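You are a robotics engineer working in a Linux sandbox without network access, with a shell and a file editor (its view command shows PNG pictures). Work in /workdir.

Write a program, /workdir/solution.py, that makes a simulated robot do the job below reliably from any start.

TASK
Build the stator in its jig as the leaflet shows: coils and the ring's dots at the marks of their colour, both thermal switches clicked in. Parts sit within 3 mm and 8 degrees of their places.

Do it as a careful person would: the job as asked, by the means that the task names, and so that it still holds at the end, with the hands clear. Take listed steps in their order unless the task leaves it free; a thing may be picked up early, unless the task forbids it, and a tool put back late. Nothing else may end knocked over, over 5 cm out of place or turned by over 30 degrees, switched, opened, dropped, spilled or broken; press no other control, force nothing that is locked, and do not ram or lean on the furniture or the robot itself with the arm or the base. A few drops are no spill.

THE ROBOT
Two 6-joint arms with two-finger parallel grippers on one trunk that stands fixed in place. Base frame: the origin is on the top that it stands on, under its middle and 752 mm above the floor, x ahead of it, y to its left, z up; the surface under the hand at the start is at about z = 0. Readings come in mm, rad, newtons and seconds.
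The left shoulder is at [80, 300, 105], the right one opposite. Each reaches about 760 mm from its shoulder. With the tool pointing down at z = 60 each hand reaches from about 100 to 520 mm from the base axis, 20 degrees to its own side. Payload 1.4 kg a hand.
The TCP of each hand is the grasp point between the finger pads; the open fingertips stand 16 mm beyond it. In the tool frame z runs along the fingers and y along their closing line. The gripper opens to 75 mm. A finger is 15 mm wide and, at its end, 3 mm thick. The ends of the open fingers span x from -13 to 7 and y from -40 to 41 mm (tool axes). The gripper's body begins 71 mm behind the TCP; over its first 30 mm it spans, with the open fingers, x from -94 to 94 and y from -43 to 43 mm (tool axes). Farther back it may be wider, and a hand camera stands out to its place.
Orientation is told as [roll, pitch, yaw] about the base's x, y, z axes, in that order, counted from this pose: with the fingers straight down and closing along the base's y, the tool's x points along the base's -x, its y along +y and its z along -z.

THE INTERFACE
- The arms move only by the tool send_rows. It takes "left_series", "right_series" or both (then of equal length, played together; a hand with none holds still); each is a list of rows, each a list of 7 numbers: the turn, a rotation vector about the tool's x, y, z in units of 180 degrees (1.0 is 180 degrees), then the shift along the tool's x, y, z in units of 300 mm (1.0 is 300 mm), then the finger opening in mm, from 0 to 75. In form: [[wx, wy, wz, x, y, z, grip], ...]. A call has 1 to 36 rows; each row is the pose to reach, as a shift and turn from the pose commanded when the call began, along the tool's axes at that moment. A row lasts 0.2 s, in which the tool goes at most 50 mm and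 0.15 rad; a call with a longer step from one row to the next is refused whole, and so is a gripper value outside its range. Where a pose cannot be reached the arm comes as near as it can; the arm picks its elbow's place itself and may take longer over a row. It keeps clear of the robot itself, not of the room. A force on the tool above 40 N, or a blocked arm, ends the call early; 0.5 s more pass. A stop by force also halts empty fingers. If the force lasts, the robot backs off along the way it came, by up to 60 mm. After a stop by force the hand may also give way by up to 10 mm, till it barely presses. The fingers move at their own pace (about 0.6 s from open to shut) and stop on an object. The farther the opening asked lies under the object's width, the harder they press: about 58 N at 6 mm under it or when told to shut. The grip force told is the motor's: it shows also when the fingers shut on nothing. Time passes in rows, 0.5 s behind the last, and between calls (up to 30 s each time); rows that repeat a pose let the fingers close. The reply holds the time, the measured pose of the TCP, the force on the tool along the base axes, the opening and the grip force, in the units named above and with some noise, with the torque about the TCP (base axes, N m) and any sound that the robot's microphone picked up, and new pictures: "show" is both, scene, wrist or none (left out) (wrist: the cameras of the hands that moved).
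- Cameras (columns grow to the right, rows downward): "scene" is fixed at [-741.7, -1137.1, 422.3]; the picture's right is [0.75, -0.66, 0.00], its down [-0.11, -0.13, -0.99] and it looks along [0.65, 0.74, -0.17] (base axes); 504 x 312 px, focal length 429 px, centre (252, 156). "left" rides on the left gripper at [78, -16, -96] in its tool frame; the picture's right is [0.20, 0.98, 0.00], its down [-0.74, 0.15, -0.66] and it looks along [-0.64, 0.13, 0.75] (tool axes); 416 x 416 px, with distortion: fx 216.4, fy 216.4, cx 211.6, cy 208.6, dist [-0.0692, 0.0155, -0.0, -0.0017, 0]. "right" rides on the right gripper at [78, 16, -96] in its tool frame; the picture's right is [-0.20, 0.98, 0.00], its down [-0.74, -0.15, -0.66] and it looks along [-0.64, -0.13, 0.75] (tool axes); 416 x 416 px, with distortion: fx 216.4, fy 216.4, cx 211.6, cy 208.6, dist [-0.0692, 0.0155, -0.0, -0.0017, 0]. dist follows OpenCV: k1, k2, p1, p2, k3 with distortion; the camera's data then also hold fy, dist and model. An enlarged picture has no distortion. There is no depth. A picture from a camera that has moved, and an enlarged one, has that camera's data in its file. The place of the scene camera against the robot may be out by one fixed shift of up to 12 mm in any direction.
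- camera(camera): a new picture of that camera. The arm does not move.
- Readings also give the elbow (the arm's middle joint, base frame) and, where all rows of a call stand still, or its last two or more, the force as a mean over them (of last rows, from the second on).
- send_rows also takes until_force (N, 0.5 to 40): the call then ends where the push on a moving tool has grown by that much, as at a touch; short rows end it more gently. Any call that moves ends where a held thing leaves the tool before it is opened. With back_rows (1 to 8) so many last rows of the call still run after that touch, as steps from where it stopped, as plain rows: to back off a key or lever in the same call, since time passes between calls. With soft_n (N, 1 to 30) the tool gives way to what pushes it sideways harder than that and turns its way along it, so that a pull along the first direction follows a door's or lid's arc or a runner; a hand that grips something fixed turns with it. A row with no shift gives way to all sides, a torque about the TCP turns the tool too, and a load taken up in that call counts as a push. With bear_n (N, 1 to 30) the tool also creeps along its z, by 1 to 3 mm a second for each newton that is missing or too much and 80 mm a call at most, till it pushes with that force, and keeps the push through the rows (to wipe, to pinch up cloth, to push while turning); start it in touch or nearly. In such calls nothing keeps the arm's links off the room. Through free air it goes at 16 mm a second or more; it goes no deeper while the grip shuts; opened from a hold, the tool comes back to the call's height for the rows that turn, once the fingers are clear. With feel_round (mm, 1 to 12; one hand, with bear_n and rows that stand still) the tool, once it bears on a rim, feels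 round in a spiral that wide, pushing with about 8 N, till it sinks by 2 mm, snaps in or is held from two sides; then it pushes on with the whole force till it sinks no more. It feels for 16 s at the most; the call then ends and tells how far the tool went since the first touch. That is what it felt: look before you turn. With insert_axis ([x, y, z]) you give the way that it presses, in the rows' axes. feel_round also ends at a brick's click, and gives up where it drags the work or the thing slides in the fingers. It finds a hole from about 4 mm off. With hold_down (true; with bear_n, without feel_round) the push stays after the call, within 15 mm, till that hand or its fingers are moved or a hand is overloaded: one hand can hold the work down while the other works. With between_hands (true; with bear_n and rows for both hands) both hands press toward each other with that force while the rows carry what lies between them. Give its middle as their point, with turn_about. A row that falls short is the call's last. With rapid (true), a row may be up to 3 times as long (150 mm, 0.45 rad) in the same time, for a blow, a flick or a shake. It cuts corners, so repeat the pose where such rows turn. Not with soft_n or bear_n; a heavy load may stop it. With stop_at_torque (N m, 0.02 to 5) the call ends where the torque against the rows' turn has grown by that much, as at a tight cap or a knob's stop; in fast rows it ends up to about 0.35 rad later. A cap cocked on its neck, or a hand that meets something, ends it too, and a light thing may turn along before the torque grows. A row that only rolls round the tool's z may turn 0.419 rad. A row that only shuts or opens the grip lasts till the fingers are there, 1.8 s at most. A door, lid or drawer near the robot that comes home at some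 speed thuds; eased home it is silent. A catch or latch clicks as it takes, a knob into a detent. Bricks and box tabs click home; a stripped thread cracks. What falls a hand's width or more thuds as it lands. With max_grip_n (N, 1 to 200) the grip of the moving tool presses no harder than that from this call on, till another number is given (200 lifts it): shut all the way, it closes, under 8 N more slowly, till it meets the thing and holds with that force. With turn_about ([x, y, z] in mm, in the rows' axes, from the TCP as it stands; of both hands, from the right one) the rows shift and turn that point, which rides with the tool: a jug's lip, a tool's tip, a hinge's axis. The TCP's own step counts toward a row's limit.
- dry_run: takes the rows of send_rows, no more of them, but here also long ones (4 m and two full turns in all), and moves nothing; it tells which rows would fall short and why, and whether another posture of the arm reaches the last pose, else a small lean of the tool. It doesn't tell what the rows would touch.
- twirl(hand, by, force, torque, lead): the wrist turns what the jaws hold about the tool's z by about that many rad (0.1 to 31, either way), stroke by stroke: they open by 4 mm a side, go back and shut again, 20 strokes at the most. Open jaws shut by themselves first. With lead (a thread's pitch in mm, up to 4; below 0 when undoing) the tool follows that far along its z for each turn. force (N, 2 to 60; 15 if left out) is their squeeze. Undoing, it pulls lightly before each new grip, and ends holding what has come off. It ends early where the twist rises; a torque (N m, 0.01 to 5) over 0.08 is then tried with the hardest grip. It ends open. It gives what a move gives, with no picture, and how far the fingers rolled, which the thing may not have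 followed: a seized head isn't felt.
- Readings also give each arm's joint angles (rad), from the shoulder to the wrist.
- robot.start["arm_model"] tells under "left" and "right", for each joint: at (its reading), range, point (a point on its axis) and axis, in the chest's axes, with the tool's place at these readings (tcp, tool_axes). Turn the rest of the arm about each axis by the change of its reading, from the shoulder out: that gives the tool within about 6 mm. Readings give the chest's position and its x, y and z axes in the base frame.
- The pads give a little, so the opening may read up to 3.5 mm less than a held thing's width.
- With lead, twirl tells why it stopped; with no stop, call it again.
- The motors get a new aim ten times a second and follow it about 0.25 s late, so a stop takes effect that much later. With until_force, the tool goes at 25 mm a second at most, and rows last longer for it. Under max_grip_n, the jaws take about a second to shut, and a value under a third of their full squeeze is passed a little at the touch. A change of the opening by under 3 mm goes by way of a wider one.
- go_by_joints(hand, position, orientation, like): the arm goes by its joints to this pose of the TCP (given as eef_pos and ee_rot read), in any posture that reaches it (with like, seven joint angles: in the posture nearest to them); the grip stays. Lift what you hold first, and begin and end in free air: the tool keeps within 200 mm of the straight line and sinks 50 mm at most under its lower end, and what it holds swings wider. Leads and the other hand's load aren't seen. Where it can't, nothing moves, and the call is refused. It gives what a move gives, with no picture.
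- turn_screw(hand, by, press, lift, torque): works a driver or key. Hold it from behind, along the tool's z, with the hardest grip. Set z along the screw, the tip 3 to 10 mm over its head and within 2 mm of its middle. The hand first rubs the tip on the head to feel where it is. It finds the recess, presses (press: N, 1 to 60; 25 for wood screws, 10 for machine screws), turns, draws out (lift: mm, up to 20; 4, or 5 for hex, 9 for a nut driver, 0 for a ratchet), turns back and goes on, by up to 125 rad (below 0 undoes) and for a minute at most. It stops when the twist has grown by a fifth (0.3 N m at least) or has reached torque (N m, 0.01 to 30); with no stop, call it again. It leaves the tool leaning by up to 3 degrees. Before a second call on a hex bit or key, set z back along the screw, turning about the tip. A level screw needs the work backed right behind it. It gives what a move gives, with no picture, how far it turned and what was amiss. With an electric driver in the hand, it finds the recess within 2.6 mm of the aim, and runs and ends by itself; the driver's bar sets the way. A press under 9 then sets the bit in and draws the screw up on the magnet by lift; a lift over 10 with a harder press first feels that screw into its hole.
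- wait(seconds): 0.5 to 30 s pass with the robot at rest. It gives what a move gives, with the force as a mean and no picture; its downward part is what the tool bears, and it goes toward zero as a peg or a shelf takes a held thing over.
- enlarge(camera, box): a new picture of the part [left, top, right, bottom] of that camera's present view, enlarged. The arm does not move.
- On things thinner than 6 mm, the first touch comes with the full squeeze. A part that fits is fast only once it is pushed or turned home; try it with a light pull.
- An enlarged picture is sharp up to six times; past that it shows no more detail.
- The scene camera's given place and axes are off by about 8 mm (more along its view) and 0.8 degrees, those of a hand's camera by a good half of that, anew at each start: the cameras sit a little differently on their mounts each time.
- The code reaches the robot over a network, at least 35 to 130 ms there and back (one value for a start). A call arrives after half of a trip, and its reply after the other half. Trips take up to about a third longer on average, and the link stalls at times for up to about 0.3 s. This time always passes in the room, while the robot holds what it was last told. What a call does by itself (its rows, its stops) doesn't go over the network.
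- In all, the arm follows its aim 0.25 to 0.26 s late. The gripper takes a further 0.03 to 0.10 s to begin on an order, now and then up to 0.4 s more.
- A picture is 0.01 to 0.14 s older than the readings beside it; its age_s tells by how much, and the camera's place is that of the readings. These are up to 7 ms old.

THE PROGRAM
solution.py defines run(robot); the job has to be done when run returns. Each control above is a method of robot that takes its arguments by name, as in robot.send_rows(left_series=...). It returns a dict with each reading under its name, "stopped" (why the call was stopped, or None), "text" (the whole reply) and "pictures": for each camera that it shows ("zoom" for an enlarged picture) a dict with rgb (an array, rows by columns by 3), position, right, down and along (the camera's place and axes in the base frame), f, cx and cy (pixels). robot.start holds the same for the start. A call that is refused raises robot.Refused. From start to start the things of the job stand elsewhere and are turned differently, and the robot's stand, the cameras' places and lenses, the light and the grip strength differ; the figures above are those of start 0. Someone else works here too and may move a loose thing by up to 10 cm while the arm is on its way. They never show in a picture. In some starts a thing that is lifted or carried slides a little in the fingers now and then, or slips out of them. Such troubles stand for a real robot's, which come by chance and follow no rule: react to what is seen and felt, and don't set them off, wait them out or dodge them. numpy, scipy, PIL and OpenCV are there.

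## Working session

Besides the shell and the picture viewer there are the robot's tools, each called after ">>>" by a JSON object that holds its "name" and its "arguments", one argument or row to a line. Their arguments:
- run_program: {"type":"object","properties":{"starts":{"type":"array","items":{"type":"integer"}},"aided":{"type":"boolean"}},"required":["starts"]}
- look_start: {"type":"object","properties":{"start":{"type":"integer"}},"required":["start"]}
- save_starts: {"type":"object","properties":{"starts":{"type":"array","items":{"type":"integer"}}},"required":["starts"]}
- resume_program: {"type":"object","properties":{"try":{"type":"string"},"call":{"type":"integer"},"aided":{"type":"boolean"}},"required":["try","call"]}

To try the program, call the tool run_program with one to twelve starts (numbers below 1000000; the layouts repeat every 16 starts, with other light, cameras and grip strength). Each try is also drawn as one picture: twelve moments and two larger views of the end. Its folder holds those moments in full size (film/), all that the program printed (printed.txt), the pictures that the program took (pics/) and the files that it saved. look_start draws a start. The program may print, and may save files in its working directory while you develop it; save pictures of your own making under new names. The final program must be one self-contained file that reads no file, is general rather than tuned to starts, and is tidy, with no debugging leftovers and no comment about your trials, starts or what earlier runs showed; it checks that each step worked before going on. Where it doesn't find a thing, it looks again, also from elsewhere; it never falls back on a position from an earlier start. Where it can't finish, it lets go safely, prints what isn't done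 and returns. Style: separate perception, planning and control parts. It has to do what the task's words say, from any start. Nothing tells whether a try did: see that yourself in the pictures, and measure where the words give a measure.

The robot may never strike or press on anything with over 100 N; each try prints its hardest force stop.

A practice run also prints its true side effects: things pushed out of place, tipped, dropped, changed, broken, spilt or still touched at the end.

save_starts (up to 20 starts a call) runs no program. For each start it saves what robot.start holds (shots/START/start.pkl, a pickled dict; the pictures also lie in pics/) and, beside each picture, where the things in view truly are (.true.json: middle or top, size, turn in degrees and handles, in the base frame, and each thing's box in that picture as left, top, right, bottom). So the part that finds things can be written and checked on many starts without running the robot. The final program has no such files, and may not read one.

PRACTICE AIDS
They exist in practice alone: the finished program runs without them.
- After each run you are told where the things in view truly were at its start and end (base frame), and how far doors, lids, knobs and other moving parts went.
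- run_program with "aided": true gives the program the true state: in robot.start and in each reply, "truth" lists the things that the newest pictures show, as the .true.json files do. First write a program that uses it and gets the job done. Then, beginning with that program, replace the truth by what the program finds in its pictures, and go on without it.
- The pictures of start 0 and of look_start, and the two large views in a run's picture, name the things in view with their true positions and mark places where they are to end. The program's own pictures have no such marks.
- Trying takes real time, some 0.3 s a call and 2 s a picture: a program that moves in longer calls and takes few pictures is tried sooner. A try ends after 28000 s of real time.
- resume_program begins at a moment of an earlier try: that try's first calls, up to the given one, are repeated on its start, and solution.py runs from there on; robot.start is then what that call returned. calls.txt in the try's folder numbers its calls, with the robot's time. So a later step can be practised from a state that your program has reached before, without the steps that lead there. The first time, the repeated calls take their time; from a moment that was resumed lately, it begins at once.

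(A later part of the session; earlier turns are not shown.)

```bash
cd /workdir && cat src/e_planning.py src/f_control.py
```

```text
# ======================================================================================
# Planning
# ======================================================================================

WANTED = {'yoke': 1, 'red': 2, 'yellow': 2, 'blue': 2, 'wedge': 6, 'ring': 1, 'switch': 2}  # in the leaflet's order
SYMMETRY = {'yoke': 6, 'wedge': 2, 'ring': 2, 'switch': 2}
JOINT_MARGIN = 0.035
PAD = np.array([1.0, 0.0, FINGERTIP - 6])  # the point between the pads that a grip is built round


class Sort:
    """How one sort of part is handled.

    weight, push: in N; push is what seats it.
    rim: how far above its seat it meets the rim of its hole.
    toe, slack, lean: the point that goes in first, how far aside it is set down, and the tilt (degrees) that lowers it.
    holds: (pad point, direction across the closing line in degrees, width, cost), in the part's frame.
    """

    def __init__(self, weight, push, rim, toe, slack, lean, holds):
        self.weight, self.push, self.rim = weight, push, rim
        self.toe, self.slack, self.lean = np.array(toe, float), np.array(slack, float), np.array(lean) * DEG
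        self.grips = [Grip(shift(*point) @ turn(Z, across * DEG) @ turn(Y, -pitch * DEG) @ frame(DOWN) @ shift(*-PAD),
                           width, cost + abs(pitch) / 20 + (pitch / 30) ** 2)
                      for point, across, width, cost in holds for pitch in (0, 10, -10, 20, -20, 30, -30, 40, -40, 50, 60)]

    def entry(self, mirror=(1, 1)):
        """The toe, and the pose from the seat in which the part is set on the rim."""
        toe = self.toe * (*mirror, 1)
        tilt = turn(X, -self.lean[1] * mirror[1], toe) @ turn(Y, self.lean[0] * mirror[0], toe)
        return toe, shift(*self.slack * mirror, self.rim) @ tilt


class Grip:
    def __init__(self, tool, width, cost):
        self.tool, self.width, self.cost = tool, width, cost


SORTS = {
    'yoke': Sort(6.5, 4, 11, (0, 0, 0), (0, 0), (0, 0),
                 [(turned(np.array([45.5, 8 * side, 20]), 60 * k), 60 * k - 90 * side, 11, 0) for k in range(6) for side in (1, -1)]),
    'coil': Sort(1.0, 5, 28, (17.4, 6.2, 9.4), (-1.7, -0.8), (0, 2),
                 [((0, 0, 56), across, 12, 0) for across in (0, 180)] + [((0, 0, 56), across, 18, 1) for across in (90, 270)]),
    'wedge': Sort(0.1, 5, 58, (0, 0, 0), (0, 0), (0, 0), [((x, 0, 55.5), across, 4.6, 0) for x in (-8.5, 8.5) for across in (0, 180)]),
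    'ring': Sort(0.6, 5, 6, (0, 0, 0), (0, 0), (0, 0),
                 [((0, y, 23.5), across, width, 0) for y in (-28, 28) for across, width in ((0, 14.8), (180, 14.8), (90, 22.8), (270, 22.8))]),
    'switch': Sort(0.1, 20, 8, (7.9, 3.95, 0), (-2, -1.8), (5, 7), [((0, 0, 21), across, 7.9, 0) for across in (0, 180)])}


class Part:
    """A loose thing, or one that is seated in the jig."""

    def __init__(self, kind, body, pose):
        self.kind, self.body, self.pose, self.seated = kind, body, pose, False

    @property
    def sort(self):
        return SORTS['coil' if self.kind in COLOURS else self.kind]

    @property
    def centre(self):
        return apply(self.pose, self.body.centre)


class Load:
    """A part in the fingers; slip is how it has moved from the planned grip, as a twist about the pads."""

    def __init__(self, part, grip, slip):
        self.part, self.grip, self.slip = part, grip, slip

    @property
    def pose(self):
        return shift(*PAD) @ from_twist(self.slip) @ shift(*-PAD) @ inverse(self.grip.tool)


class Bench:
    """What is known to stand on the bench."""

    def __init__(self):
        self.jig = self.marks = self.rack = self.leaflet = None
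        self.last_loss = np.array([300.0, 0, 0])
        self.parts = []
        self.clutter = []  # (body, pose) of things that are no parts

    def fixed(self):
        jig = None if self.jig is None else (jig_body(self.marks), self.jig)
        return [entry for entry in (jig, self.rack) if entry] + self.clutter

    def low_things(self, without=None):
        return self.fixed() + [(part.body, part.pose) for part in self.parts if part is not without]

    def tall_things(self, side):
        """What an arm has to pass round: the mast, the other arm and the leaflet."""
        other_arm = turn(Z, np.pi * (side == 'left')) @ shift(-60 * SIDES[side], 300)
        return [(MAST, np.eye(4)), (PARKED_ARM, other_arm)] + [self.leaflet] * bool(self.leaflet)

    def ceiling(self, without=None):
        """The height above which hand and load pass over all but the tall things."""
        return max([66.0] + [highest([entry]) for entry in self.low_things(without)]) + 12

    def strike_off(self, part):
        """Forgets a part that is no longer where it was believed to be."""
        self.parts.remove(part)
        self.last_loss = part.centre

    def loose(self, kind):
        return [part for part in self.parts if part.kind == kind and not part.seated]

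    def seated(self, kind):
        return next((part for part in self.parts if part.kind == kind and part.seated), None)

    def guide(self, kind):
        """The seated part that gives a kind of part its place."""
        return None if kind == 'yoke' else self.seated('ring' if kind == 'switch' else 'yoke')

    def seats(self, kind):
        """The free places of a kind of part, with the turns in which it fits."""
        if kind == 'yoke':
            return [self.jig @ shift(z=9) @ turn(Z, 60 * k * DEG) for k in range(6)]
        yoke = self.seated('yoke').pose
        yoke = yoke @ shift(z=-9) @ turn(Z, -round(heading(inverse(self.jig) @ yoke) / (60 * DEG)) * 60 * DEG)
        slots = [yoke @ turn(Z, 60 * k * DEG) for k in range(6)]
        halves = np.eye(4), turn(Z, np.pi)
        if kind in COLOURS:
            seats = [slot @ shift(28) for slot, colour in zip(slots, self.marks) if colour == kind]
        elif kind == 'wedge':
            seats = [slot @ turn(Z, 30 * DEG) @ shift(31.5) @ half for slot in slots for half in halves]
        elif kind == 'ring':
            seats = [yoke @ shift(z=52) @ half for half in halves]
        else:
            seats = [self.seated('ring').pose @ end @ shift(0, 28, 16) @ half for end in halves for half in halves]
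        taken = [part.pose[:3, 3] for part in self.parts if part.seated and part.kind == kind]
        return [seat for seat in seats if all(apart(seat[:3, 3], place) > 10 for place in taken)]


def reach(model, tool, lean=0.0, about=np.zeros(3), margin=JOINT_MARGIN):
    """Joints for a tool pose, leaning outward about a point of the tool if need be; None if there are none."""
    across = np.cross(unit((tool[:3, 3] - shoulder(model.side)) * (1, 1, 0)), Z)
    for angle in np.arange(0, lean + 1e-6, 2 * DEG):
        joints = model.joints(turn(across, angle, apply(tool, about)) @ tool)
        if room(joints) > margin:
            return joints
    return None


def looking_at(model, point, distance, bearing, slope, roll=0.0):
    """The tool pose whose camera sees a point in the clear upper part of its picture."""
    rotation = spin(Z, bearing) @ spin(Y, -slope) @ spin(Z, roll) @ DOWN
    camera = frame(rotation) @ model.mount
    return frame(rotation, point - apply(camera, distance * unit(np.array([0, -0.36, 1]))))


def bearing_to(side, point):
    return np.arctan2(*(point - shoulder(side))[1::-1])


def arm_room(side, joints):
    """Like room, and nil where the forearm would pass near the mast."""
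    if joints is None:
        return -1.0
    base, wrist = chain(side, joints)[1][[0, 4], :2]
    nearest = base + (wrist - base) * np.clip(-base @ (wrist - base) / np.sum((wrist - base) ** 2), 0, 1)
    return room(joints) if np.hypot(*nearest) > 95 else 0.0


def is_roomy(model, bench, joints, margin=8.0):
    """Whether the open hand stands above the low things and clear of the tall ones."""
    if arm_room(model.side, joints) < JOINT_MARGIN:
        return False
    hand = hand_bulk(model.tool(joints), 75)
    return lowest(hand) > bench.ceiling() + margin - 12 and gap(hand, bench.tall_things(model.side), margin + 10) >= margin + 10


def overlook(model, bearing, radius, roll=0.0):
    """Joints from which the camera looks over the bench."""
    position = shoulder(model.side) * (1, 1, 0) + spin(Z, bearing) @ (radius, 0, 150)
    return reach(model, frame(spin(Z, bearing + roll) @ DOWN, position), 30 * DEG)


def viewpoints(model, bench, point, distance):
    """Joints from which the camera sees a point from above, each from another side."""
    for offset in (0, 0.8, -0.8, 1.6, -1.6):
        for slope, share in itertools.product((0, 0.2, 0.4, 0.6), (1, 0.8)):
            joints = model.joints(looking_at(model, point, share * distance, bearing_to(model.side, point) + offset, slope))
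            if is_roomy(model, bench, joints):
                yield joints
                break


def calibration_poses(model, bench, count):
    """Joints with the jig in view that tell the most about the arm's errors, in a short round."""
    random, centre, options = np.random.default_rng(0), bench.jig[:3, 3], []
    for _ in range(1500):
        tool = looking_at(model, centre, random.uniform(200, 380), bearing_to(model.side, centre) + random.uniform(-1.5, 1.5),
                          random.uniform(-0.2, 0.6), random.uniform(-1.6, 1.6))
        joints = model.joints(shift(*random.uniform(-20, 20, 2)) @ tool)
        if len(options) < 120 and room(joints) > 0.08 and is_roomy(model, bench, joints, 35):
            eye = unit(model.camera(joints)[:3, 3] - centre)
            if eye[2] > 0.6:
                slope = model.sensitivity(joints, 0.0, centre) * model.SPREAD
                options.append((joints, slope / np.array([.3, .3, .3, .0015, .0015, .0015])[:, None]))
    information, chosen = np.eye(len(model.SPREAD)), []
    while options and len(chosen) < count:
        gains = [np.linalg.slogdet(information + slope.T @ slope)[1] for _, slope in options]
        joints, slope = options.pop(int(np.argmax(gains)))
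        information += slope.T @ slope
        chosen.append(joints)
    return chosen[:1] + sorted(chosen[1:], key=lambda joints: joints[5])


def route(model, bench, start, goal, opening, load=None):
    """Joint waypoints from start to goal that pass over the low things and round the tall ones, or None."""
    def bulk(joints):
        tool = model.tool(joints)
        return hand_bulk(tool, opening) + ([(load.part.body, tool @ load.pose)] if load else [])

    def raised(joints, extra=0.0):
        steps = [joints]
        for _ in range(12):
            missing = ceiling + extra - lowest(bulk(steps[-1]))
            if missing < 1:
                break
            tool = shift(z=min(missing + 1, 25)) @ model.tool(steps[-1])
            inward = unit((shoulder(model.side) - tool[:3, 3]) * (1, 1, 0))
            pivot = load.pose[:3, 3] if load else PAD
            options = (reach(model, shift(*pull * inward) @ tool, 20 * DEG, pivot) for pull in (0, 4, 10, 20))
            steps.append(next((joints for joints in options if joints is not None), steps[-1]))
        return steps

    @functools.cache
    def is_free(first, second):
        a, b = nodes[first], nodes[second]
        for joints in np.linspace(a, b, int(abs(b - a).max() / 0.06) + 3)[1:-1]:
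            scene = bulk(joints)
            spare = 12 * min(1, abs(joints - a).max() / 0.3, abs(joints - b).max() / 0.3)  # the ends may lie nearer
            if lowest(scene) < floor or gap(scene, tall, 13) < spare or arm_room(model.side, joints) == 0:
                return False
        return True

    ceiling, tall = bench.ceiling(load and load.part), bench.tall_things(model.side)
    up, down = raised(start), raised(goal)[::-1]
    nodes = [up[-1], down[0]]
    floor = min(ceiling - 6, *(lowest(bulk(joints)) - 3 for joints in nodes))
    if is_free(0, 1):
        return up[1:] + down
    bearings = -SIDES[model.side] * np.linspace(start[0], goal[0], 3)
    bearings = [*bearings, bearings.min() - 0.4, bearings.max() + 0.4]
    rolls = {round(SIDES[model.side] * joints[5], 2) for joints in (start, goal, 0 * goal)}
    detours = [overlook(model, *station) for station in itertools.product(bearings, (130, 200, 290, 380), rolls)]
    nodes += [raised(joints, 25)[-1] for joints in nodes + detours if joints is not None]
    lengths = np.array([[0.3 + np.linalg.norm(a - b) for a in nodes] for b in nodes])
    while True:
        distances, previous = dijkstra(lengths, indices=1, return_predecessors=True)
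        if np.isinf(distances[0]):
            return None
        path = [0]
        while path[-1] != 1:
            path.append(previous[path[-1]])
        blocked = next((edge for edge in itertools.pairwise(path) if not is_free(*sorted(edge))), None)
        if blocked is None:
            return up[1:] + [nodes[index] for index in path[1:-1]] + down
        lengths[blocked] = lengths[blocked[::-1]] = np.inf


def posture_cost(model, tools):
    """Cost of standing in each of some tool poses, by how near the joint limits are; None if one is out of reach."""
    least = min(arm_room(model.side, model.joints(tool)) for tool in tools)
    return None if least < JOINT_MARGIN else 0.1 / least


def clearance_cost(bench, side, part, tool, opening):
    """Cost of the open hand's nearness to other things; None if it would touch."""
    hand = hand_bulk(tool, opening)
    least = min(gap(hand, bench.low_things(part), 6), gap(hand, bench.tall_things(side), 16) - 10, lowest(hand))
    return None if least < 0.5 else 3 / least - 0.5


def widest_opening(bench, part, tool, width):
    """How far the fingers can open round a part without coming near another thing."""
    others = bench.low_things(part)
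    return width + next((spare for spare in (20, 16, 12, 9, 7) if gap(hand_scene(tool, width + spare), others, 2) >= 2), 5)


class Move:
    """One way to carry a part to a pose: to a seat, or to a place on the bench."""

    def __init__(self, cost, side, part, grip, goal):
        self.cost, self.side, self.part, self.grip, self.goal = cost, side, part, grip, goal
        self.is_final = True


def cheapest_move(models, bench, parts, goals, tolls=None):
    """The best way to carry one of some parts straight to one of some goals, each with its own toll, or None."""
    sort, options = parts[0].sort, []
    for (side, model), grip in itertools.product(models.items(), sort.grips):
        picks = [(posture_cost(model, [shift(z=z) @ part.pose @ grip.tool for z in (0, 30)]), part) for part in parts]
        picks = [entry for entry in picks if entry[0] is not None]
        for goal, toll in zip(goals, tolls or itertools.repeat(0)) if picks else ():
            cost = posture_cost(model, [shift(z=z) @ goal @ grip.tool for z in (0, min(sort.rim + 5, 40))])
            if cost is not None:
                options += [Move(grip.cost + cost + more + toll, side, part, grip, goal) for more, part in picks]
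    best = None
    for move in sorted(options, key=lambda move: move.cost):
        if best and best.cost < move.cost:
            break
        for pose, spare in ((move.goal, 4), (move.part.pose, 12)):
            cost = clearance_cost(bench, move.side, move.part, pose @ move.grip.tool, move.grip.width + spare)
            move.cost += np.inf if cost is None else cost
        if move.cost < (best.cost if best else np.inf):
            best = move
    return best


def free_places(bench, part):
    """Places on the bench where a part can be set down, well apart, those near the jig first."""
    clearing = Body([(prism(circle(np.hypot(*part.body.corners.T[:2]).max() + 25, 12), 0, 60), 'bench', 0)])
    others = bench.low_things(part) + bench.tall_things('left') + bench.tall_things('right')
    grid = itertools.product(np.arange(140, 500, 20), np.arange(-420, 421, 20))
    chosen = []
    for place in sorted(grid, key=lambda place: apart(place, bench.jig[:3, 3])):
        if all(apart(place, other) > 70 for other in chosen) and gap([(clearing, shift(*place))], others, 1) >= 1:
            chosen.append(place)
            yield shift(*place)


def relay(models, bench, part, seats):
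    """A move that stands a part on the bench so that a second one can take it to a seat, or None."""
    best, start = None, part.pose
    for count, place in enumerate(itertools.islice(free_places(bench, part), 12)):
        goals, tolls = [], []
        for angle in np.arange(0, 360 / SYMMETRY.get(part.kind, 1), 45) * DEG:
            part.pose = place @ turn(Z, angle)
            onward = cheapest_move(models, bench, [part], seats)
            goals += [part.pose] * bool(onward)
            tolls += [onward.cost] if onward else []
        part.pose = start
        move = cheapest_move(models, bench, [part], goals, tolls)
        if move and (best is None or move.cost < best.cost):
            best, move.is_final = move, False
        if best and best.cost < 4 + 2 * count:
            break
    return best


def next_move(models, bench, kind):
    """The next carry for a kind of part: into a seat if that can be done well, else by way of the bench."""
    parts, seats = bench.loose(kind), bench.seats(kind)
    if len(parts) == len(seats) == 2:  # the first of a pair should leave the second a seat that it can take
        plans = [[cheapest_move(models, bench, [part], [seat]) for part, seat in zip(parts, order)] for order in (seats, seats[::-1])]
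        moves = min(plans, key=lambda plan: sum(move.cost if move else 20 for move in plan))
    else:
        moves = [cheapest_move(models, bench, parts, seats)]
    move = min(filter(None, moves), key=lambda move: move.cost, default=None)
    if move and move.cost < 7:
        return move
    moves = [move] + [relay(models, bench, part, seats) for part in ([move.part] if move else parts[:2])]
    return min(filter(None, moves), key=lambda move: move.cost, default=None)


def parking_move(model, bench, load):
    """Where a part in the fingers can be stood on the bench, or None."""
    for place in itertools.islice(free_places(bench, load.part), 20):
        goals = [place @ turn(Z, angle * DEG) for angle in range(0, 360, 30)]
        costs = [(posture_cost(model, [shift(z=z) @ goal @ inverse(load.pose) for z in (0, 30)]),
                  clearance_cost(bench, model.side, load.part, goal @ inverse(load.pose), load.grip.width + 12)) for goal in goals]
        options = [(sum(cost), k) for k, cost in enumerate(costs) if None not in cost]
        if options:
            return goals[min(options)[1]]
    return None


# ======================================================================================
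# Control
# ======================================================================================

FRICTION = np.array([0.3, 0.5, 0.45, 0.4, 0.4, 0.35]) * DEG  # how far a moving joint trails its command
STIFFNESS = np.array([80, 80, 80, 10, 10, 10])  # N m per rad
SHAKE = np.array([0.4, 0.65, -0.65, 0.45, 0.5, -0.48]) * DEG


class Failure(Exception):
    """A step did not work."""


class Arm:
    """One arm, led by joint angles. Rows count from the last command, so that command is kept track of."""

    def __init__(self, robot, side):
        self.robot, self.side, self.reply = robot, side, robot.start
        self.opening, self.balance = 75.0, np.ones(3)
        self.load = None
        self.trim, self.arrivals = np.array([0, 0, -0.2, 0, 0, 0]) * DEG, 3  # what the joints fall short by, on average
        self.lens = robot.start['pictures'][side]
        self.model = ArmModel(side, inverse(self._tool_reading()) @ camera_reading(self.lens))
        self.command = self.joints
        self.anchor()

    def _tool_reading(self):
        rotation = Rotation.from_euler('xyz', self.reply[self.side + '_ee_rot']).as_matrix()
        return frame(rotation @ DOWN, self.reply[self.side + '_eef_pos'])

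    def _joints_at(self, tool):
        joints = backward(self.side, tool)
        return np.delete(self.reply[self.side + '_joint angles'], 2) if joints is None else joints

    @property
    def joints(self):
        return self._joints_at(self._tool_reading())

    @property
    def tool(self):
        return self.model.tool(self.joints, self.command - self.holding(self.joints))

    @property
    def width(self):
        return self.reply[self.side + '_width']

    @property
    def is_empty(self):
        return self.width < 1.5

    def pushing(self, joints, point, force):
        """How far the commands must lead the joints for a force (N, base axes) at a point of the tool."""
        tool, points, axes = chain(self.side, joints)
        return np.cross(axes, apply(tool, point) - points) @ force / 1000 / STIFFNESS

    def holding(self, joints, share=1.0):
        """The command that holds the arm, and a share of its load's weight, at some joint angles."""
        if not self.load:
            return joints + self.trim
        part = self.load.part
        return joints + self.trim + self.pushing(joints, apply(self.load.pose, part.body.centre), share * part.sort.weight * Z)

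    def anchor(self):
        """Commands the pose that the arm stands in, so that the command is known again."""
        self.command = np.clip(self.holding(self.joints), JOINT_LOW + 0.01, JOINT_HIGH - 0.01)
        tool = forward(self.side, self.command)
        self.reply = self.robot.go_by_joints(
            hand=self.side, position=tool[:3, 3].tolist(), like=np.insert(self.command, 2, 0).tolist(),
            orientation=Rotation.from_matrix(tool[:3, :3] @ DOWN).as_euler('xyz').tolist())

    def play(self, commands, opening=None, **options):
        """Sends one row for each joint command; steps that are too long for a row are split."""
        self.opening = self.opening if opening is None else float(np.clip(opening, 0, 75))
        path, last = [], self.command
        for goal in np.clip(commands, JOINT_LOW + 0.004, JOINT_HIGH - 0.004):
            for count in itertools.count(1):
                steps = np.linspace(last, goal, count + 1)
                tools = [forward(self.side, joints) for joints in steps]
                if all(np.linalg.norm(a[:3, 3] - b[:3, 3]) < 42 and angle_between(a, b) < 0.135 for a, b in zip(tools, tools[1:])):
                    break
            path += zip(steps[1:], tools[1:])
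            last = goal
        for first in range(0, len(path), 36):
            origin = inverse(forward(self.side, self.command))
            twists = [to_twist(origin @ tool) for _, tool in path[first:first + 36]]
            rows = [[*(twist[3:] / np.pi).tolist(), *(twist[:3] / 300).tolist(), self.opening] for twist in twists]
            self.reply = self.robot.send_rows(**{self.side + '_series': rows}, **options)
            self.command = path[first + len(rows) - 1][0]
            if self.reply['stopped']:
                self.command = self.joints
                raise Failure(self.reply['stopped'])
            if self.load and self.is_empty:
                raise Failure('it has left the fingers')

    def shaken(self, joints, strength=2.0, count=10):
        """Commands that swing round a goal and die away: friction then holds the joints close to it."""
        sizes = np.linspace(strength, 0.45, count) * (-1) ** np.arange(count)
        return [self.holding(joints) + SHAKE * size for size in np.repeat(sizes, 2)] + [self.holding(joints)]

    def go(self, waypoints, opening=None, shake=0.0):
        """Passes through joint waypoints and ends near the last one, the nearer the more it shakes there."""
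        steps = np.diff([self.joints] + list(waypoints), axis=0)
        commands = [self.holding(joints) + FRICTION * np.tanh(step / (0.2 * DEG)) for joints, step in zip(waypoints, steps)]
        self.play(commands + (self.shaken(waypoints[-1], shake) if shake else commands[-1:]), opening)
        if shake and not (self.load and self.load.part.sort.weight > 2):
            self.arrivals += 1
            self.trim += np.clip(waypoints[-1] - self.joints, -0.5 * DEG, 0.5 * DEG) / min(self.arrivals, 10)
        if shake >= 1.5: ARRIVALS.append((self.side, waypoints[-1], self.joints, shake, bool(self.load)))  #dbg

    def joints_for(self, tool, about=PAD):
        """Joints for a tool pose; near the wrist's limit the tool leans about one of its points."""
        joints = reach(self.model, tool, 20 * DEG, about, 0.015)
        joints = self.model.joints(tool) if joints is None else joints
        if room(joints) < -0.06:
            raise Failure('out of reach')
        return joints

    def slide(self, start, goal, pace, about=PAD):
        """Moves the tool along a line, by so many mm a swing, with a dither that takes the friction out."""
        count = int(np.ceil(np.linalg.norm(goal[:3, 3] - start[:3, 3]) / pace / 2)) * 2 + 2
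        twist, commands = to_twist(inverse(start) @ goal), []
        for k in range(1, count + 1):
            joints = self.joints_for(start @ from_twist(twist * k / count), about)
            commands += [self.holding(joints) + SHAKE * 1.1 * (-1) ** (k + 1)] * 2
        self.play(commands + self.shaken(joints, 1.2, 6))

    def bear(self, joints, point, forces, dither=0.0):
        """Stays sprung to some joint angles and adds a force at a point of the tool, one for each row."""
        self.play([self.holding(joints) + self.pushing(joints, point, force) + SHAKE * dither * (-1) ** (k // 2) * (k < len(forces) - 1)
                   for k, force in enumerate(forces)])

    def rise(self, height):
        """Goes straight up, with care over the first stretch."""
        start = self.tool
        self.slide(start, shift(z=12) @ start, 4)
        self.go([self.joints_for(shift(z=z) @ start) for z in np.linspace(18, height, 3)])

    def set_fingers(self, opening):
        self.play([self.command] * 5, opening)

    def look(self, point=None, size=None):
        """A picture of the whole view, or an enlarged one of a patch of that size (mm) round a point."""
        if point is None:
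            return self._picture(self.robot.camera(camera=self.side)['pictures'][self.side])
        lens = Picture(self.lens, self.tool @ self.model.mount, 1)
        half = np.clip(size / 2 * lens.scale(point), 35, lens.size.min() / 2)
        middle = np.clip(lens.project(point), half, lens.size - half)
        box_ = [int(edge) for edge in np.r_[middle - half, middle + half]]
        return self._picture(self.robot.enlarge(camera=self.side, box=box_)['pictures']['zoom'])

    def _picture(self, data):
        picture = Picture(data, np.eye(4), self.balance)
        picture.data, picture.opening = data, self.width
        picture.joints = self._joints_at(camera_reading(data) @ inverse(self.model.nominal_mount))
        picture.lead = self.command - self.holding(picture.joints)
        return self.pose_picture(picture)

    def pose_picture(self, picture):
        """Gives one of this arm's pictures the poses of the camera and the hand, by the present model."""
        picture.pose = self.model.camera(picture.joints, picture.lead)
        picture.eye, picture.tool = picture.pose[:3, 3], picture.pose @ inverse(self.model.mount)
        picture.hand = hand_scene(picture.tool, picture.opening)
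        return picture
```

```bash
cd /workdir && cat src/g_job.py
```

```text
# ======================================================================================
# The job
# ======================================================================================

SLIPS = twist_grid(np.arange(-7, 7.1), 0, np.arange(-5, 10.1), 0, np.arange(-15, 15.1, 1.5) * DEG, 0)
NUDGES = twist_grid(np.arange(-6, 6.1), np.arange(-6, 6.1), 0, 0, 0, np.arange(-6, 6.1, 2) * DEG)
LIFTS = twist_grid(0, 0, np.arange(-1, 20, 0.5), 0, 0, 0)


def standing_poses(kind):
    period = 360 / SYMMETRY.get(kind, 1)
    return [turn(Z, angle * DEG) for angle in np.arange(0, period, 7.5 if kind == 'yoke' else 12)]


class Cell:
    """The robot at its bench: moves the arms about and keeps the picture of the bench up to date."""

    def __init__(self, robot):
        self.arms = {side: Arm(robot, side) for side in SIDES}
        self.bench = Bench()
        self.busy = set(SIDES)  # the arms that are not parked

    @property
    def models(self):
        return {side: arm.model for side, arm in self.arms.items()}

    def body_of(self, kind):
        return {'yoke': YOKE, 'wedge': WEDGE, 'switch': SWITCH, 'ring': ring_body(self.bench.marks), **COILS}[kind]

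    def travel(self, arm, goal, opening=None, shake=0.0):
        """Takes an arm to some joint angles, once the other one is out of the way."""
        for side in self.busy - {arm.side}:
            self.park(self.arms[side])
        self.busy.add(arm.side)
        self._follow_route(arm, goal, opening, shake)

    def park(self, arm):
        self._follow_route(arm, overlook(arm.model, SIDES[arm.side] * 90 * DEG, 150))
        self.busy.discard(arm.side)

    def _follow_route(self, arm, goal, opening=None, shake=0.0):
        waypoints = route(arm.model, self.bench, arm.joints, goal, max(opening or 0, arm.width), arm.load)
        if waypoints is None:
            raise Failure('no free way')
        arm.go(waypoints, opening, shake)

    def set_up(self):
        """Finds the jig and the leaflet, and calibrates both arms."""
        bench, sweep, sightings = self.bench, [], []

        def repose():
            for arm, picture in sweep:
                arm.pose_picture(picture)
            return [picture for _, picture in sweep]

        def sight(arm, picture):
            found = find_jig(picture, (bench.jig, bench.marks))
            if found:
                sightings.append((arm.side, picture.joints, picture.lead, inverse(picture.pose) @ found[1], found[3]))
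                bench.jig = calibrate(self.models, sightings, bench.jig)

        for arm in self.arms.values():
            pictures = []
            for bearing, opening in ((-5, 75), (-50, 40), (-32, 75), (-15, 20), (20, 60)):
                arm.go([overlook(arm.model, SIDES[arm.side] * bearing * DEG, 170)], opening)
                pictures.append(arm.look())
            arm.balance = white_balance([picture.data for picture in pictures])
            for picture in pictures:
                picture.rgb *= arm.balance
            arm.model.mount = fit_mount(pictures, arm.model.mount)
            sweep += [(arm, picture) for picture in pictures]
        bench.leaflet = find_leaflet(repose())
        finds = [find_jig(picture) for picture in repose()]
        for radius, arm, bearing in itertools.product((300, 400), self.arms.values(), (-50, -25, 0, 25)):
            joints = overlook(arm.model, SIDES[arm.side] * bearing * DEG, radius)
            if not any(finds) and is_roomy(arm.model, bench, joints, 25):
                self.travel(arm, joints, 75)
                sweep.append((arm, arm.look()))
                finds.append(find_jig(sweep[-1][1]))
        if not any(finds):
            raise Failure('the jig is nowhere to be seen')
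        _, pose, bench.marks, _ = max(filter(None, finds), key=lambda entry: entry[0])
        bench.jig = shift(pose[0, 3], pose[1, 3], PLATE_TOP) @ turn(Z, heading(pose))
        for arm, picture in sweep:
            repose()
            sight(arm, picture)
        bench.leaflet = find_leaflet(repose())
        for arm in self.arms.values():
            for joints in calibration_poses(arm.model, bench, 10):
                self.travel(arm, joints, 75)
                sight(arm, arm.look(bench.jig[:3, 3], 230))
        bench.leaflet = find_leaflet(repose())
        print('jig', bench.jig[:3, 3], heading(bench.jig) / DEG, [s[0][0] for s in sightings], bench.leaflet and bench.leaflet[1][:3, 3])  #dbg

    def missing(self):
        return [kind for kind, count in WANTED.items() if sum(part.kind == kind for part in self.bench.parts) < count]

    def identify(self, arm, kind, point, angle):
        """Looks for a kind of thing near a point: its pose, and how sure that is."""
        if kind == 'rack':
            bodies, size = [(RACK, np.eye(4))] + [(WEDGE, slot) for slot in RACK_SLOTS], 340
            poses, span = [turn(Z, angle + k * 2.5 * DEG) for k in range(-3, 4)], 45
        else:
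            bodies, size = [(self.body_of(kind), np.eye(4))], 2 * self.body_of(kind).radius + 50
            poses, span = standing_poses(kind), 25
        picture = arm.look(point, size)
        pose, sureness = locate(picture, bodies, poses, point, span, picture.hand + self.bench.low_things())
        print(kind, point, pose[:3, 3], round(heading(pose) / DEG), round(sureness, 2))  #dbg
        return pose, sureness

    def take_stock(self, arm):
        """Identifies what shows in the arm's view and is not known yet; goes nearer to what is doubtful."""
        bench, picture, doubts = self.bench, arm.look(), []

        def is_news(kind, point):
            known = bench.low_things() + bench.tall_things(arm.side) + picture.hand
            return ((bench.rack is None if kind == 'rack' else kind in self.missing())
                    and cast(known, picture.eye, unit(point - picture.eye)[None])[3][0] < 0
                    and all(apart(point, part.centre) > 25 for part in bench.parts))

        def note(kind, pose):
            if kind == 'rack':
                bench.rack = RACK, pose
                bench.parts += [Part('wedge', WEDGE, pose @ slot) for slot in RACK_SLOTS]
            else:
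                bench.parts.append(Part(kind, self.body_of(kind), pose))

        for kind, point, angle in colour_patches(picture) + list(dark_outlines(picture, picture.hand)):
            if is_news(kind, point):
                pose, sureness = self.identify(arm, kind, point, angle)
                if sureness > (0.85 if kind == 'rack' else 0.55):
                    note(kind, pose)
                elif sureness > 0.25:
                    doubts.append((kind, point, pose, sureness))
        for kind, point, pose, sureness in doubts:
            if is_news(kind, point):
                place = np.r_[pose[:2, 3], point[2]]
                for joints in itertools.islice(viewpoints(arm.model, bench, place, 300 if kind == 'rack' else 220), 1):
                    self.travel(arm, joints, 75)
                    pose, sureness = self.identify(arm, kind, place, heading(pose))
                if sureness > 0.47:
                    note(kind, pose)

    def survey(self, kinds):
        """Looks over the bench, first near and then far, till no part of some kinds is missing."""
        rounds = [[(-5, 170), (35, 170), (35, 330), (0, 330), (-35, 330), (-45, 170), (-80, 170)],
                  [(75, 170), (120, 150), (-120, 130), (-160, 130), (-65, 300), (-20, 430), (15, 430)]]
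        for stations in rounds:
            for arm in sorted(self.arms.values(), key=lambda arm: arm.side not in self.busy):
                for bearing, radius in stations:
                    joints = overlook(arm.model, SIDES[arm.side] * bearing * DEG, radius)
                    if set(kinds) & set(self.missing()) and is_roomy(arm.model, self.bench, joints):
                        self.travel(arm, joints, 75)
                        self.take_stock(arm)

    def search(self, kind, point):
        """Looks for a part that has gone astray, first round the point where it was last."""
        for arm in sorted(self.arms.values(), key=lambda arm: arm.side not in self.busy):
            for joints in itertools.islice(viewpoints(arm.model, self.bench, point * (1, 1, 0), 300), 3):
                if kind in self.missing():
                    self.travel(arm, joints, 75)
                    self.take_stock(arm)
        self.survey([kind])

    def inspect(self, arm, part):
        """Corrects the pose of a loose part in the arm's view; tells whether it was there."""
        picture, origin = arm.look(part.centre, 2 * part.body.radius + 30), shift(*part.centre)
        view = picture, origin, [(part.body, inverse(origin) @ part.pose)], picture.hand + self.bench.low_things(part)
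        motion, share = search_edges(view, NUDGES, certainty(2.5, 2.5, 1.2, .007, .007, .04))
        print(' inspect', round(share, 2), tw(motion))  #dbg
        if share > 0.55:
            part.pose = origin @ motion @ inverse(origin) @ part.pose
        return share > 0.55

    def find_again(self, arm, part):
        """Makes sure of a loose part's pose; one that is not there is struck off."""
        if self.inspect(arm, part):
            return
        picture = arm.look(part.centre, 2 * part.body.radius + 50)
        poses = [turn(Z, angle * DEG) @ part.pose for angle in range(0, 360, 12)]
        pose, sureness = locate(picture, [(part.body, np.eye(4))], poses, part.centre, 17, picture.hand + self.bench.low_things(part))
        print(' again', round(sureness, 2), tw(inverse(part.pose) @ pose))  #dbg
        if sureness < 0.5:
            self.bench.strike_off(part)
            raise Failure('it is not where it was')
        part.pose = pose
        raise Failure('it has shifted')

    def check_hold(self, arm):
        """Measures how the part lies in the fingers."""
        load = arm.load
        load.slip = load.slip * (1, 0, 1, 0, 1, 0)
        picture = arm.look(apply(arm.tool @ load.pose, load.part.body.centre), 2 * load.part.body.radius + 25)
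        view = (picture, picture.tool @ shift(*PAD), [(load.part.body, shift(*-PAD) @ load.pose)],
                picture.hand + self.bench.low_things(load.part))
        motion, share = search_edges(view, SLIPS, certainty(1.5, 0.4, 1, .008, .03, .008))
        if share > 0.45:
            load.slip = to_twist(motion @ from_twist(load.slip))
        print(' hold', round(share, 2), tw(from_twist(load.slip)), 'width', arm.width)  #dbg

    def register(self, arm, guide=None):
        """Looks at the jig and corrects the pose of a part that is seated in it.

        Returns the motion from the world as known to the world as this view has it, and the tool's pose.
        """
        bench, picture = self.bench, arm.look(self.bench.jig[:3, 3], 200)
        held = arm.load and arm.load.part
        others = picture.hand + ([(held.body, picture.tool @ arm.load.pose)] if held else [])
        seated = [part for part in bench.parts if part.seated]
        view = picture, bench.jig, [(jig_body(bench.marks), np.eye(4))], others + [(part.body, part.pose) for part in seated]
        motion, _, share = fit_edges([view], certainty(2, 2, 1, .003, .003, .01), (3, 1.5, 0.8, 0.6))
        world = bench.jig @ motion @ inverse(bench.jig)
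        print('   world', round(share, 2), tw(motion))  #dbg
        if guide:
            others += [(body, world @ pose) for body, pose in bench.fixed() + [(part.body, part.pose) for part in seated if part is not guide]]
            view = picture, world @ guide.pose, [(guide.body, np.eye(4))], others
            motion, _, share = fit_edges([view], certainty(1, 1, .2, 1e-4, 1e-4, .02), (1.5, 0.8, 0.6))
            print('   guide', round(share, 2), tw(motion))  #dbg
            if share < 0.35:
                raise Failure(f'the {guide.kind} is not in its place')
            guide.pose = guide.pose @ shift(motion[0, 3], motion[1, 3]) @ turn(Z, heading(motion))
        return world, picture.tool

    def seat_error(self, arm, part):
        """How a part in the arm's view sits, as a twist from its seat; None if it does not show there."""
        world, _ = self.register(arm)
        picture = arm.look(part.centre, 2 * part.body.radius + 30)
        others = picture.hand + [(body, world @ pose) for body, pose in self.bench.low_things(part)]
        motion, share = search_edges((picture, world @ part.pose, [(part.body, np.eye(4))], others), LIFTS,
                                     certainty(.5, .5, 3, .01, .01, .02))
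        print(' seated', round(share, 2), tw(motion))  #dbg
        return to_twist(motion) if share > 0.45 else None

    def pick(self, arm, part, grip):
        """Grips a part and lifts it a little."""
        opening = grip.width + 12
        above = max(8, highest([(part.body, part.pose)]) + 10 - lowest(hand_bulk(part.pose @ grip.tool, opening)))
        self.travel(arm, arm.joints_for(shift(z=above + 10) @ part.pose @ grip.tool), opening)
        self.find_again(arm, part)
        arm.go([arm.joints_for(shift(z=above) @ part.pose @ grip.tool)], shake=2)
        self.find_again(arm, part)
        arm.slide(shift(z=above) @ part.pose @ grip.tool, part.pose @ grip.tool, 5)
        aim = np.zeros(3)
        for tries_left in (2, 1, 0):
            self.inspect(arm, part)
            slip = to_twist(inverse(arm.tool @ shift(*PAD)) @ part.pose @ grip.tool @ shift(*PAD))
            print(' at grip', tw(from_twist(slip)))  #dbg
            if (abs(slip[:3]) < (3, 2.5, 2.2)).all() or not tries_left:
                break
            aim += 0.6 * slip[:3]
            arm.go([arm.joints_for(part.pose @ grip.tool @ shift(*aim))], shake=1.3)
        arm.set_fingers(0)
        if arm.is_empty or abs(arm.width - grip.width) > 3.5:
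            arm.set_fingers(opening)
            raise Failure('no grip')
        start, arm.load = arm.tool, Load(part, grip, slip)
        part.seated = False
        arm.go([arm.joints_for(shift(z=z) @ start) for z in (0, 0, 5, 10, 15, 20, 30)])
        self.check_hold(arm)

    def let_go(self, arm, pose):
        """Opens the fingers round a part that has been brought to a pose, and draws back."""
        part, width = arm.load.part, arm.load.grip.width
        part.pose, arm.load = pose, None
        arm.play([arm.joints] * 2)
        arm.set_fingers(widest_opening(self.bench, part, arm.tool, width))
        arm.rise(30)

    def put_down(self, arm, goal):
        """Stands the part in the fingers on the bench."""
        load = arm.load

        def tool_at(lift):
            return shift(z=lift) @ goal @ inverse(load.pose)

        self.travel(arm, arm.joints_for(tool_at(25)), shake=1.6)
        self.check_hold(arm)
        foot = load.pose[:3, 3]
        arm.slide(tool_at(25), tool_at(1), 5, foot)
        arm.bear(arm.joints_for(tool_at(0), foot), foot, [-force * Z for force in (0, 1, 2, 3, 3, 3, 3)], 0.5)
        self.let_go(arm, goal)

    def tamp(self, arm, part, grip):
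        """Presses on a seated part with the shut fingers."""
        top = min(highest([(part.body, part.pose)]), apply(part.pose @ grip.tool, PAD)[2] + 9)
        tool = shift(z=top - lowest(hand_scene(part.pose @ grip.tool, 0)[:2])) @ part.pose @ grip.tool
        arm.go([arm.joints_for(shift(z=22) @ tool)], 0, 1.6)
        world, _ = self.register(arm)
        arm.slide(shift(z=22) @ world @ tool, shift(z=1) @ world @ tool, 4)
        arm.bear(arm.joints_for(world @ tool), FINGERTIP * Z, [-1.3 * part.sort.push * share * Z for share in PRESS], 0.5)
        arm.go([arm.joints_for(shift(z=z) @ tool) for z in (0, 5, 12, 22)], 30)


PRESS = (.3, .6, 1, 1, 1, 1, 1, 1, 1)


class Insertion:
    """Threads the part that an arm holds into a seat."""

    def __init__(self, cell, arm, seat):
        self.cell, self.arm, self.sort = cell, arm, arm.load.part.sort
        self.guide = cell.bench.guide(arm.load.part.kind)
        self.from_guide = inverse(self.guide.pose) @ seat if self.guide else seat
        self.seat, self.toe = seat, np.zeros(3)
        self.aim, self.sightings = np.zeros(3), (1.2 / (0.3 + 0.25 * self.sort.weight)) ** 2

    @property
    def place(self):
        """The seat in the world as known."""
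        return self.guide.pose @ self.from_guide if self.guide else self.from_guide

    def tool_at(self, pose):
        return self.seat @ shift(*self.aim) @ pose @ inverse(self.arm.load.pose)

    def joints_at(self, pose):
        return self.arm.joints_for(self.tool_at(pose), apply(self.arm.load.pose, self.toe))

    def slide(self, start, goal, pace):
        self.arm.slide(self.tool_at(start), self.tool_at(goal), pace, apply(self.arm.load.pose, self.toe))

    def offset(self, look=False):
        """Where the toe is, from its place in the seat."""
        tool = self.arm.tool
        if look:
            world, tool = self.cell.register(self.arm, self.guide)
            self.seat = world @ self.place
        pose = inverse(self.seat) @ tool @ self.arm.load.pose
        print('  offset', look, apply(pose, self.toe) - self.toe, tw(pose)[3:], self.arm.reply[self.arm.side + '_contact_force'])  #dbg
        return apply(pose, self.toe) - self.toe

    def bear(self, joints, forces, dither=0.0):
        self.arm.bear(joints, apply(self.arm.load.pose, self.toe), np.array(forces) @ self.seat[:3, :3].T, dither)

    def is_lined_up(self, pose):
        """Looks how far the toe hangs from a pose, and learns from that unless it rests on something."""
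        error = self.offset(look=True) - apply(pose, self.toe) + self.toe
        if error[2] < 3:
            self.sightings += 1
            self.aim -= np.clip(error, -5, 5) / self.sightings
        return error[2] >= 3 or np.hypot(*error[:2]) < 1.8

    def shove(self):
        """Slides the part over the rim that it rests on toward its hole, till it sinks or has passed it."""
        start, joints = self.offset(look=True), self.arm.joints
        way = unit(-start * (1, 1, 0))
        for force in np.arange(1.0, 4.7, 0.4):
            self.bear(joints, [(force - less) * way - 5 * Z for less in (0.3, 0.2, 0.1, 0, 0)], 0.7)
            now = self.offset()
            if now[2] < start[2] - 1.8 or now @ way > 1.2 + 0.6 * force:
                break

    def enter(self, pose, entry):
        """From a pose above the seat, sets the part on the rim and gets its toe into the hole."""
        above = shift(z=3.5) @ entry
        self.slide(pose, above, 6)
        for _ in range(2):
            if self.is_lined_up(above):
                break
            self.arm.go([self.joints_at(above)], shake=1.6)
        self.bear(self.joints_at(entry), [-force * Z for force in (0, 1, 2, 3, 4, 4)])
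        if self.offset()[2] > self.sort.rim - 2:
            self.shove()

    def descend(self):
        """Slides the part down its hole and presses it home; tells whether it got there."""
        lift, jams = self.offset()[2], 0
        while jams < 2:
            goal = max(0.0, lift - 14)
            self.slide(shift(z=lift), shift(z=goal), 4)
            if goal == 0:
                self.bear(self.joints_at(np.eye(4)), [-self.sort.push * share * Z for share in PRESS], 0.8)
            lift = self.offset()[2]
            if goal == 0 and lift < max(2.5, self.sort.rim / 8):
                return True
            if lift > goal + 3.5 or goal == 0:
                jams += 1
                if jams < 2:
                    self.shove()
                    lift = self.offset()[2]
        return False

    def run(self):
        """Leaves the part in its seat."""
        cell, arm, part = self.cell, self.arm, self.arm.load.part
        pose = shift(z=max(cell.bench.ceiling(part) - self.seat[2, 3] - 6, self.sort.rim + 6))
        cell.travel(arm, self.joints_at(pose), shake=1.6)
        for mirror in ((1, 1), (1, -1)) * 3:
            self.toe, entry = self.sort.entry(mirror)
            self.is_lined_up(pose)
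            cell.check_hold(arm)
            self.enter(pose, entry)
            if self.descend():
                part.seated = True
                return cell.let_go(arm, self.place)
            self.slide(shift(z=self.offset()[2]), pose, 8)
        raise Failure('it does not go in')


def confirm(cell, arm, part, grip):
    """Looks whether a part sits in its seat, and presses it down if it stands proud."""
    error = cell.seat_error(arm, part)
    for joints in itertools.islice(viewpoints(arm.model, cell.bench, part.centre, 170), 3):
        if error is None:
            cell.travel(arm, joints, 75)
            error = cell.seat_error(arm, part)
    if error is not None and error[2] > 2:
        cell.tamp(arm, part, grip)
        error = cell.seat_error(arm, part)
    if error is None:
        cell.bench.strike_off(part)
        raise Failure('it is not in its seat')
    if np.linalg.norm(error[:3]) > 3:
        part.pose, part.seated = part.pose @ from_twist(error), False
        raise Failure('it does not sit right')


def free_hand(cell, arm):
    """After a mishap, leaves an arm with empty fingers above the bench."""
    if arm.load and arm.is_empty:
        arm.load.part.pose = arm.tool @ arm.load.pose
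        cell.bench.strike_off(arm.load.part)
        arm.load = None
    if arm.load:
        goal = parking_move(arm.model, cell.bench, arm.load)
        if goal is None:
            raise Failure('no room to put it down')
        cell.put_down(arm, goal)


def fit_one(cell, kind):
    """Gets one more part of a kind into the jig."""
    bench = cell.bench
    for _ in range(8):
        try:
            for arm in cell.arms.values():
                free_hand(cell, arm)
            if kind in cell.missing():
                cell.search(kind, bench.last_loss)
            move = bench.loose(kind) and next_move(cell.models, bench, kind)
            if not move:
                break
            arm = cell.arms[move.side]
            print('==', kind, move.side, move.cost, move.is_final, move.part.pose[:3, 3], arm.robot.n)  #dbg
            cell.pick(arm, move.part, move.grip)
            if move.is_final:
                Insertion(cell, arm, move.goal).run()
                confirm(cell, arm, move.part, move.grip)
                CHECKPOINT(cell, 'done ' + kind)  #dbg
                return
            cell.put_down(arm, move.goal)
        except Failure as failure:
            print(f'{kind}: {failure}')
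            MISHAP(cell, kind, failure)  #dbg
    raise Failure(f'a {kind} could not be found, reached or fitted')


def build(robot):
    cell = Cell(robot)
    try:
        cell.set_up()
        cell.survey(WANTED)
        CHECKPOINT(cell, 'survey ' + str(cell.missing()))  #dbg
        for kind, count in WANTED.items():
            for _ in range(count):
                fit_one(cell, kind)
    except Failure as failure:
        MISHAP(cell, 'END', failure)  #dbg
    for side in list(cell.busy):
        cell.park(cell.arms[side])
```

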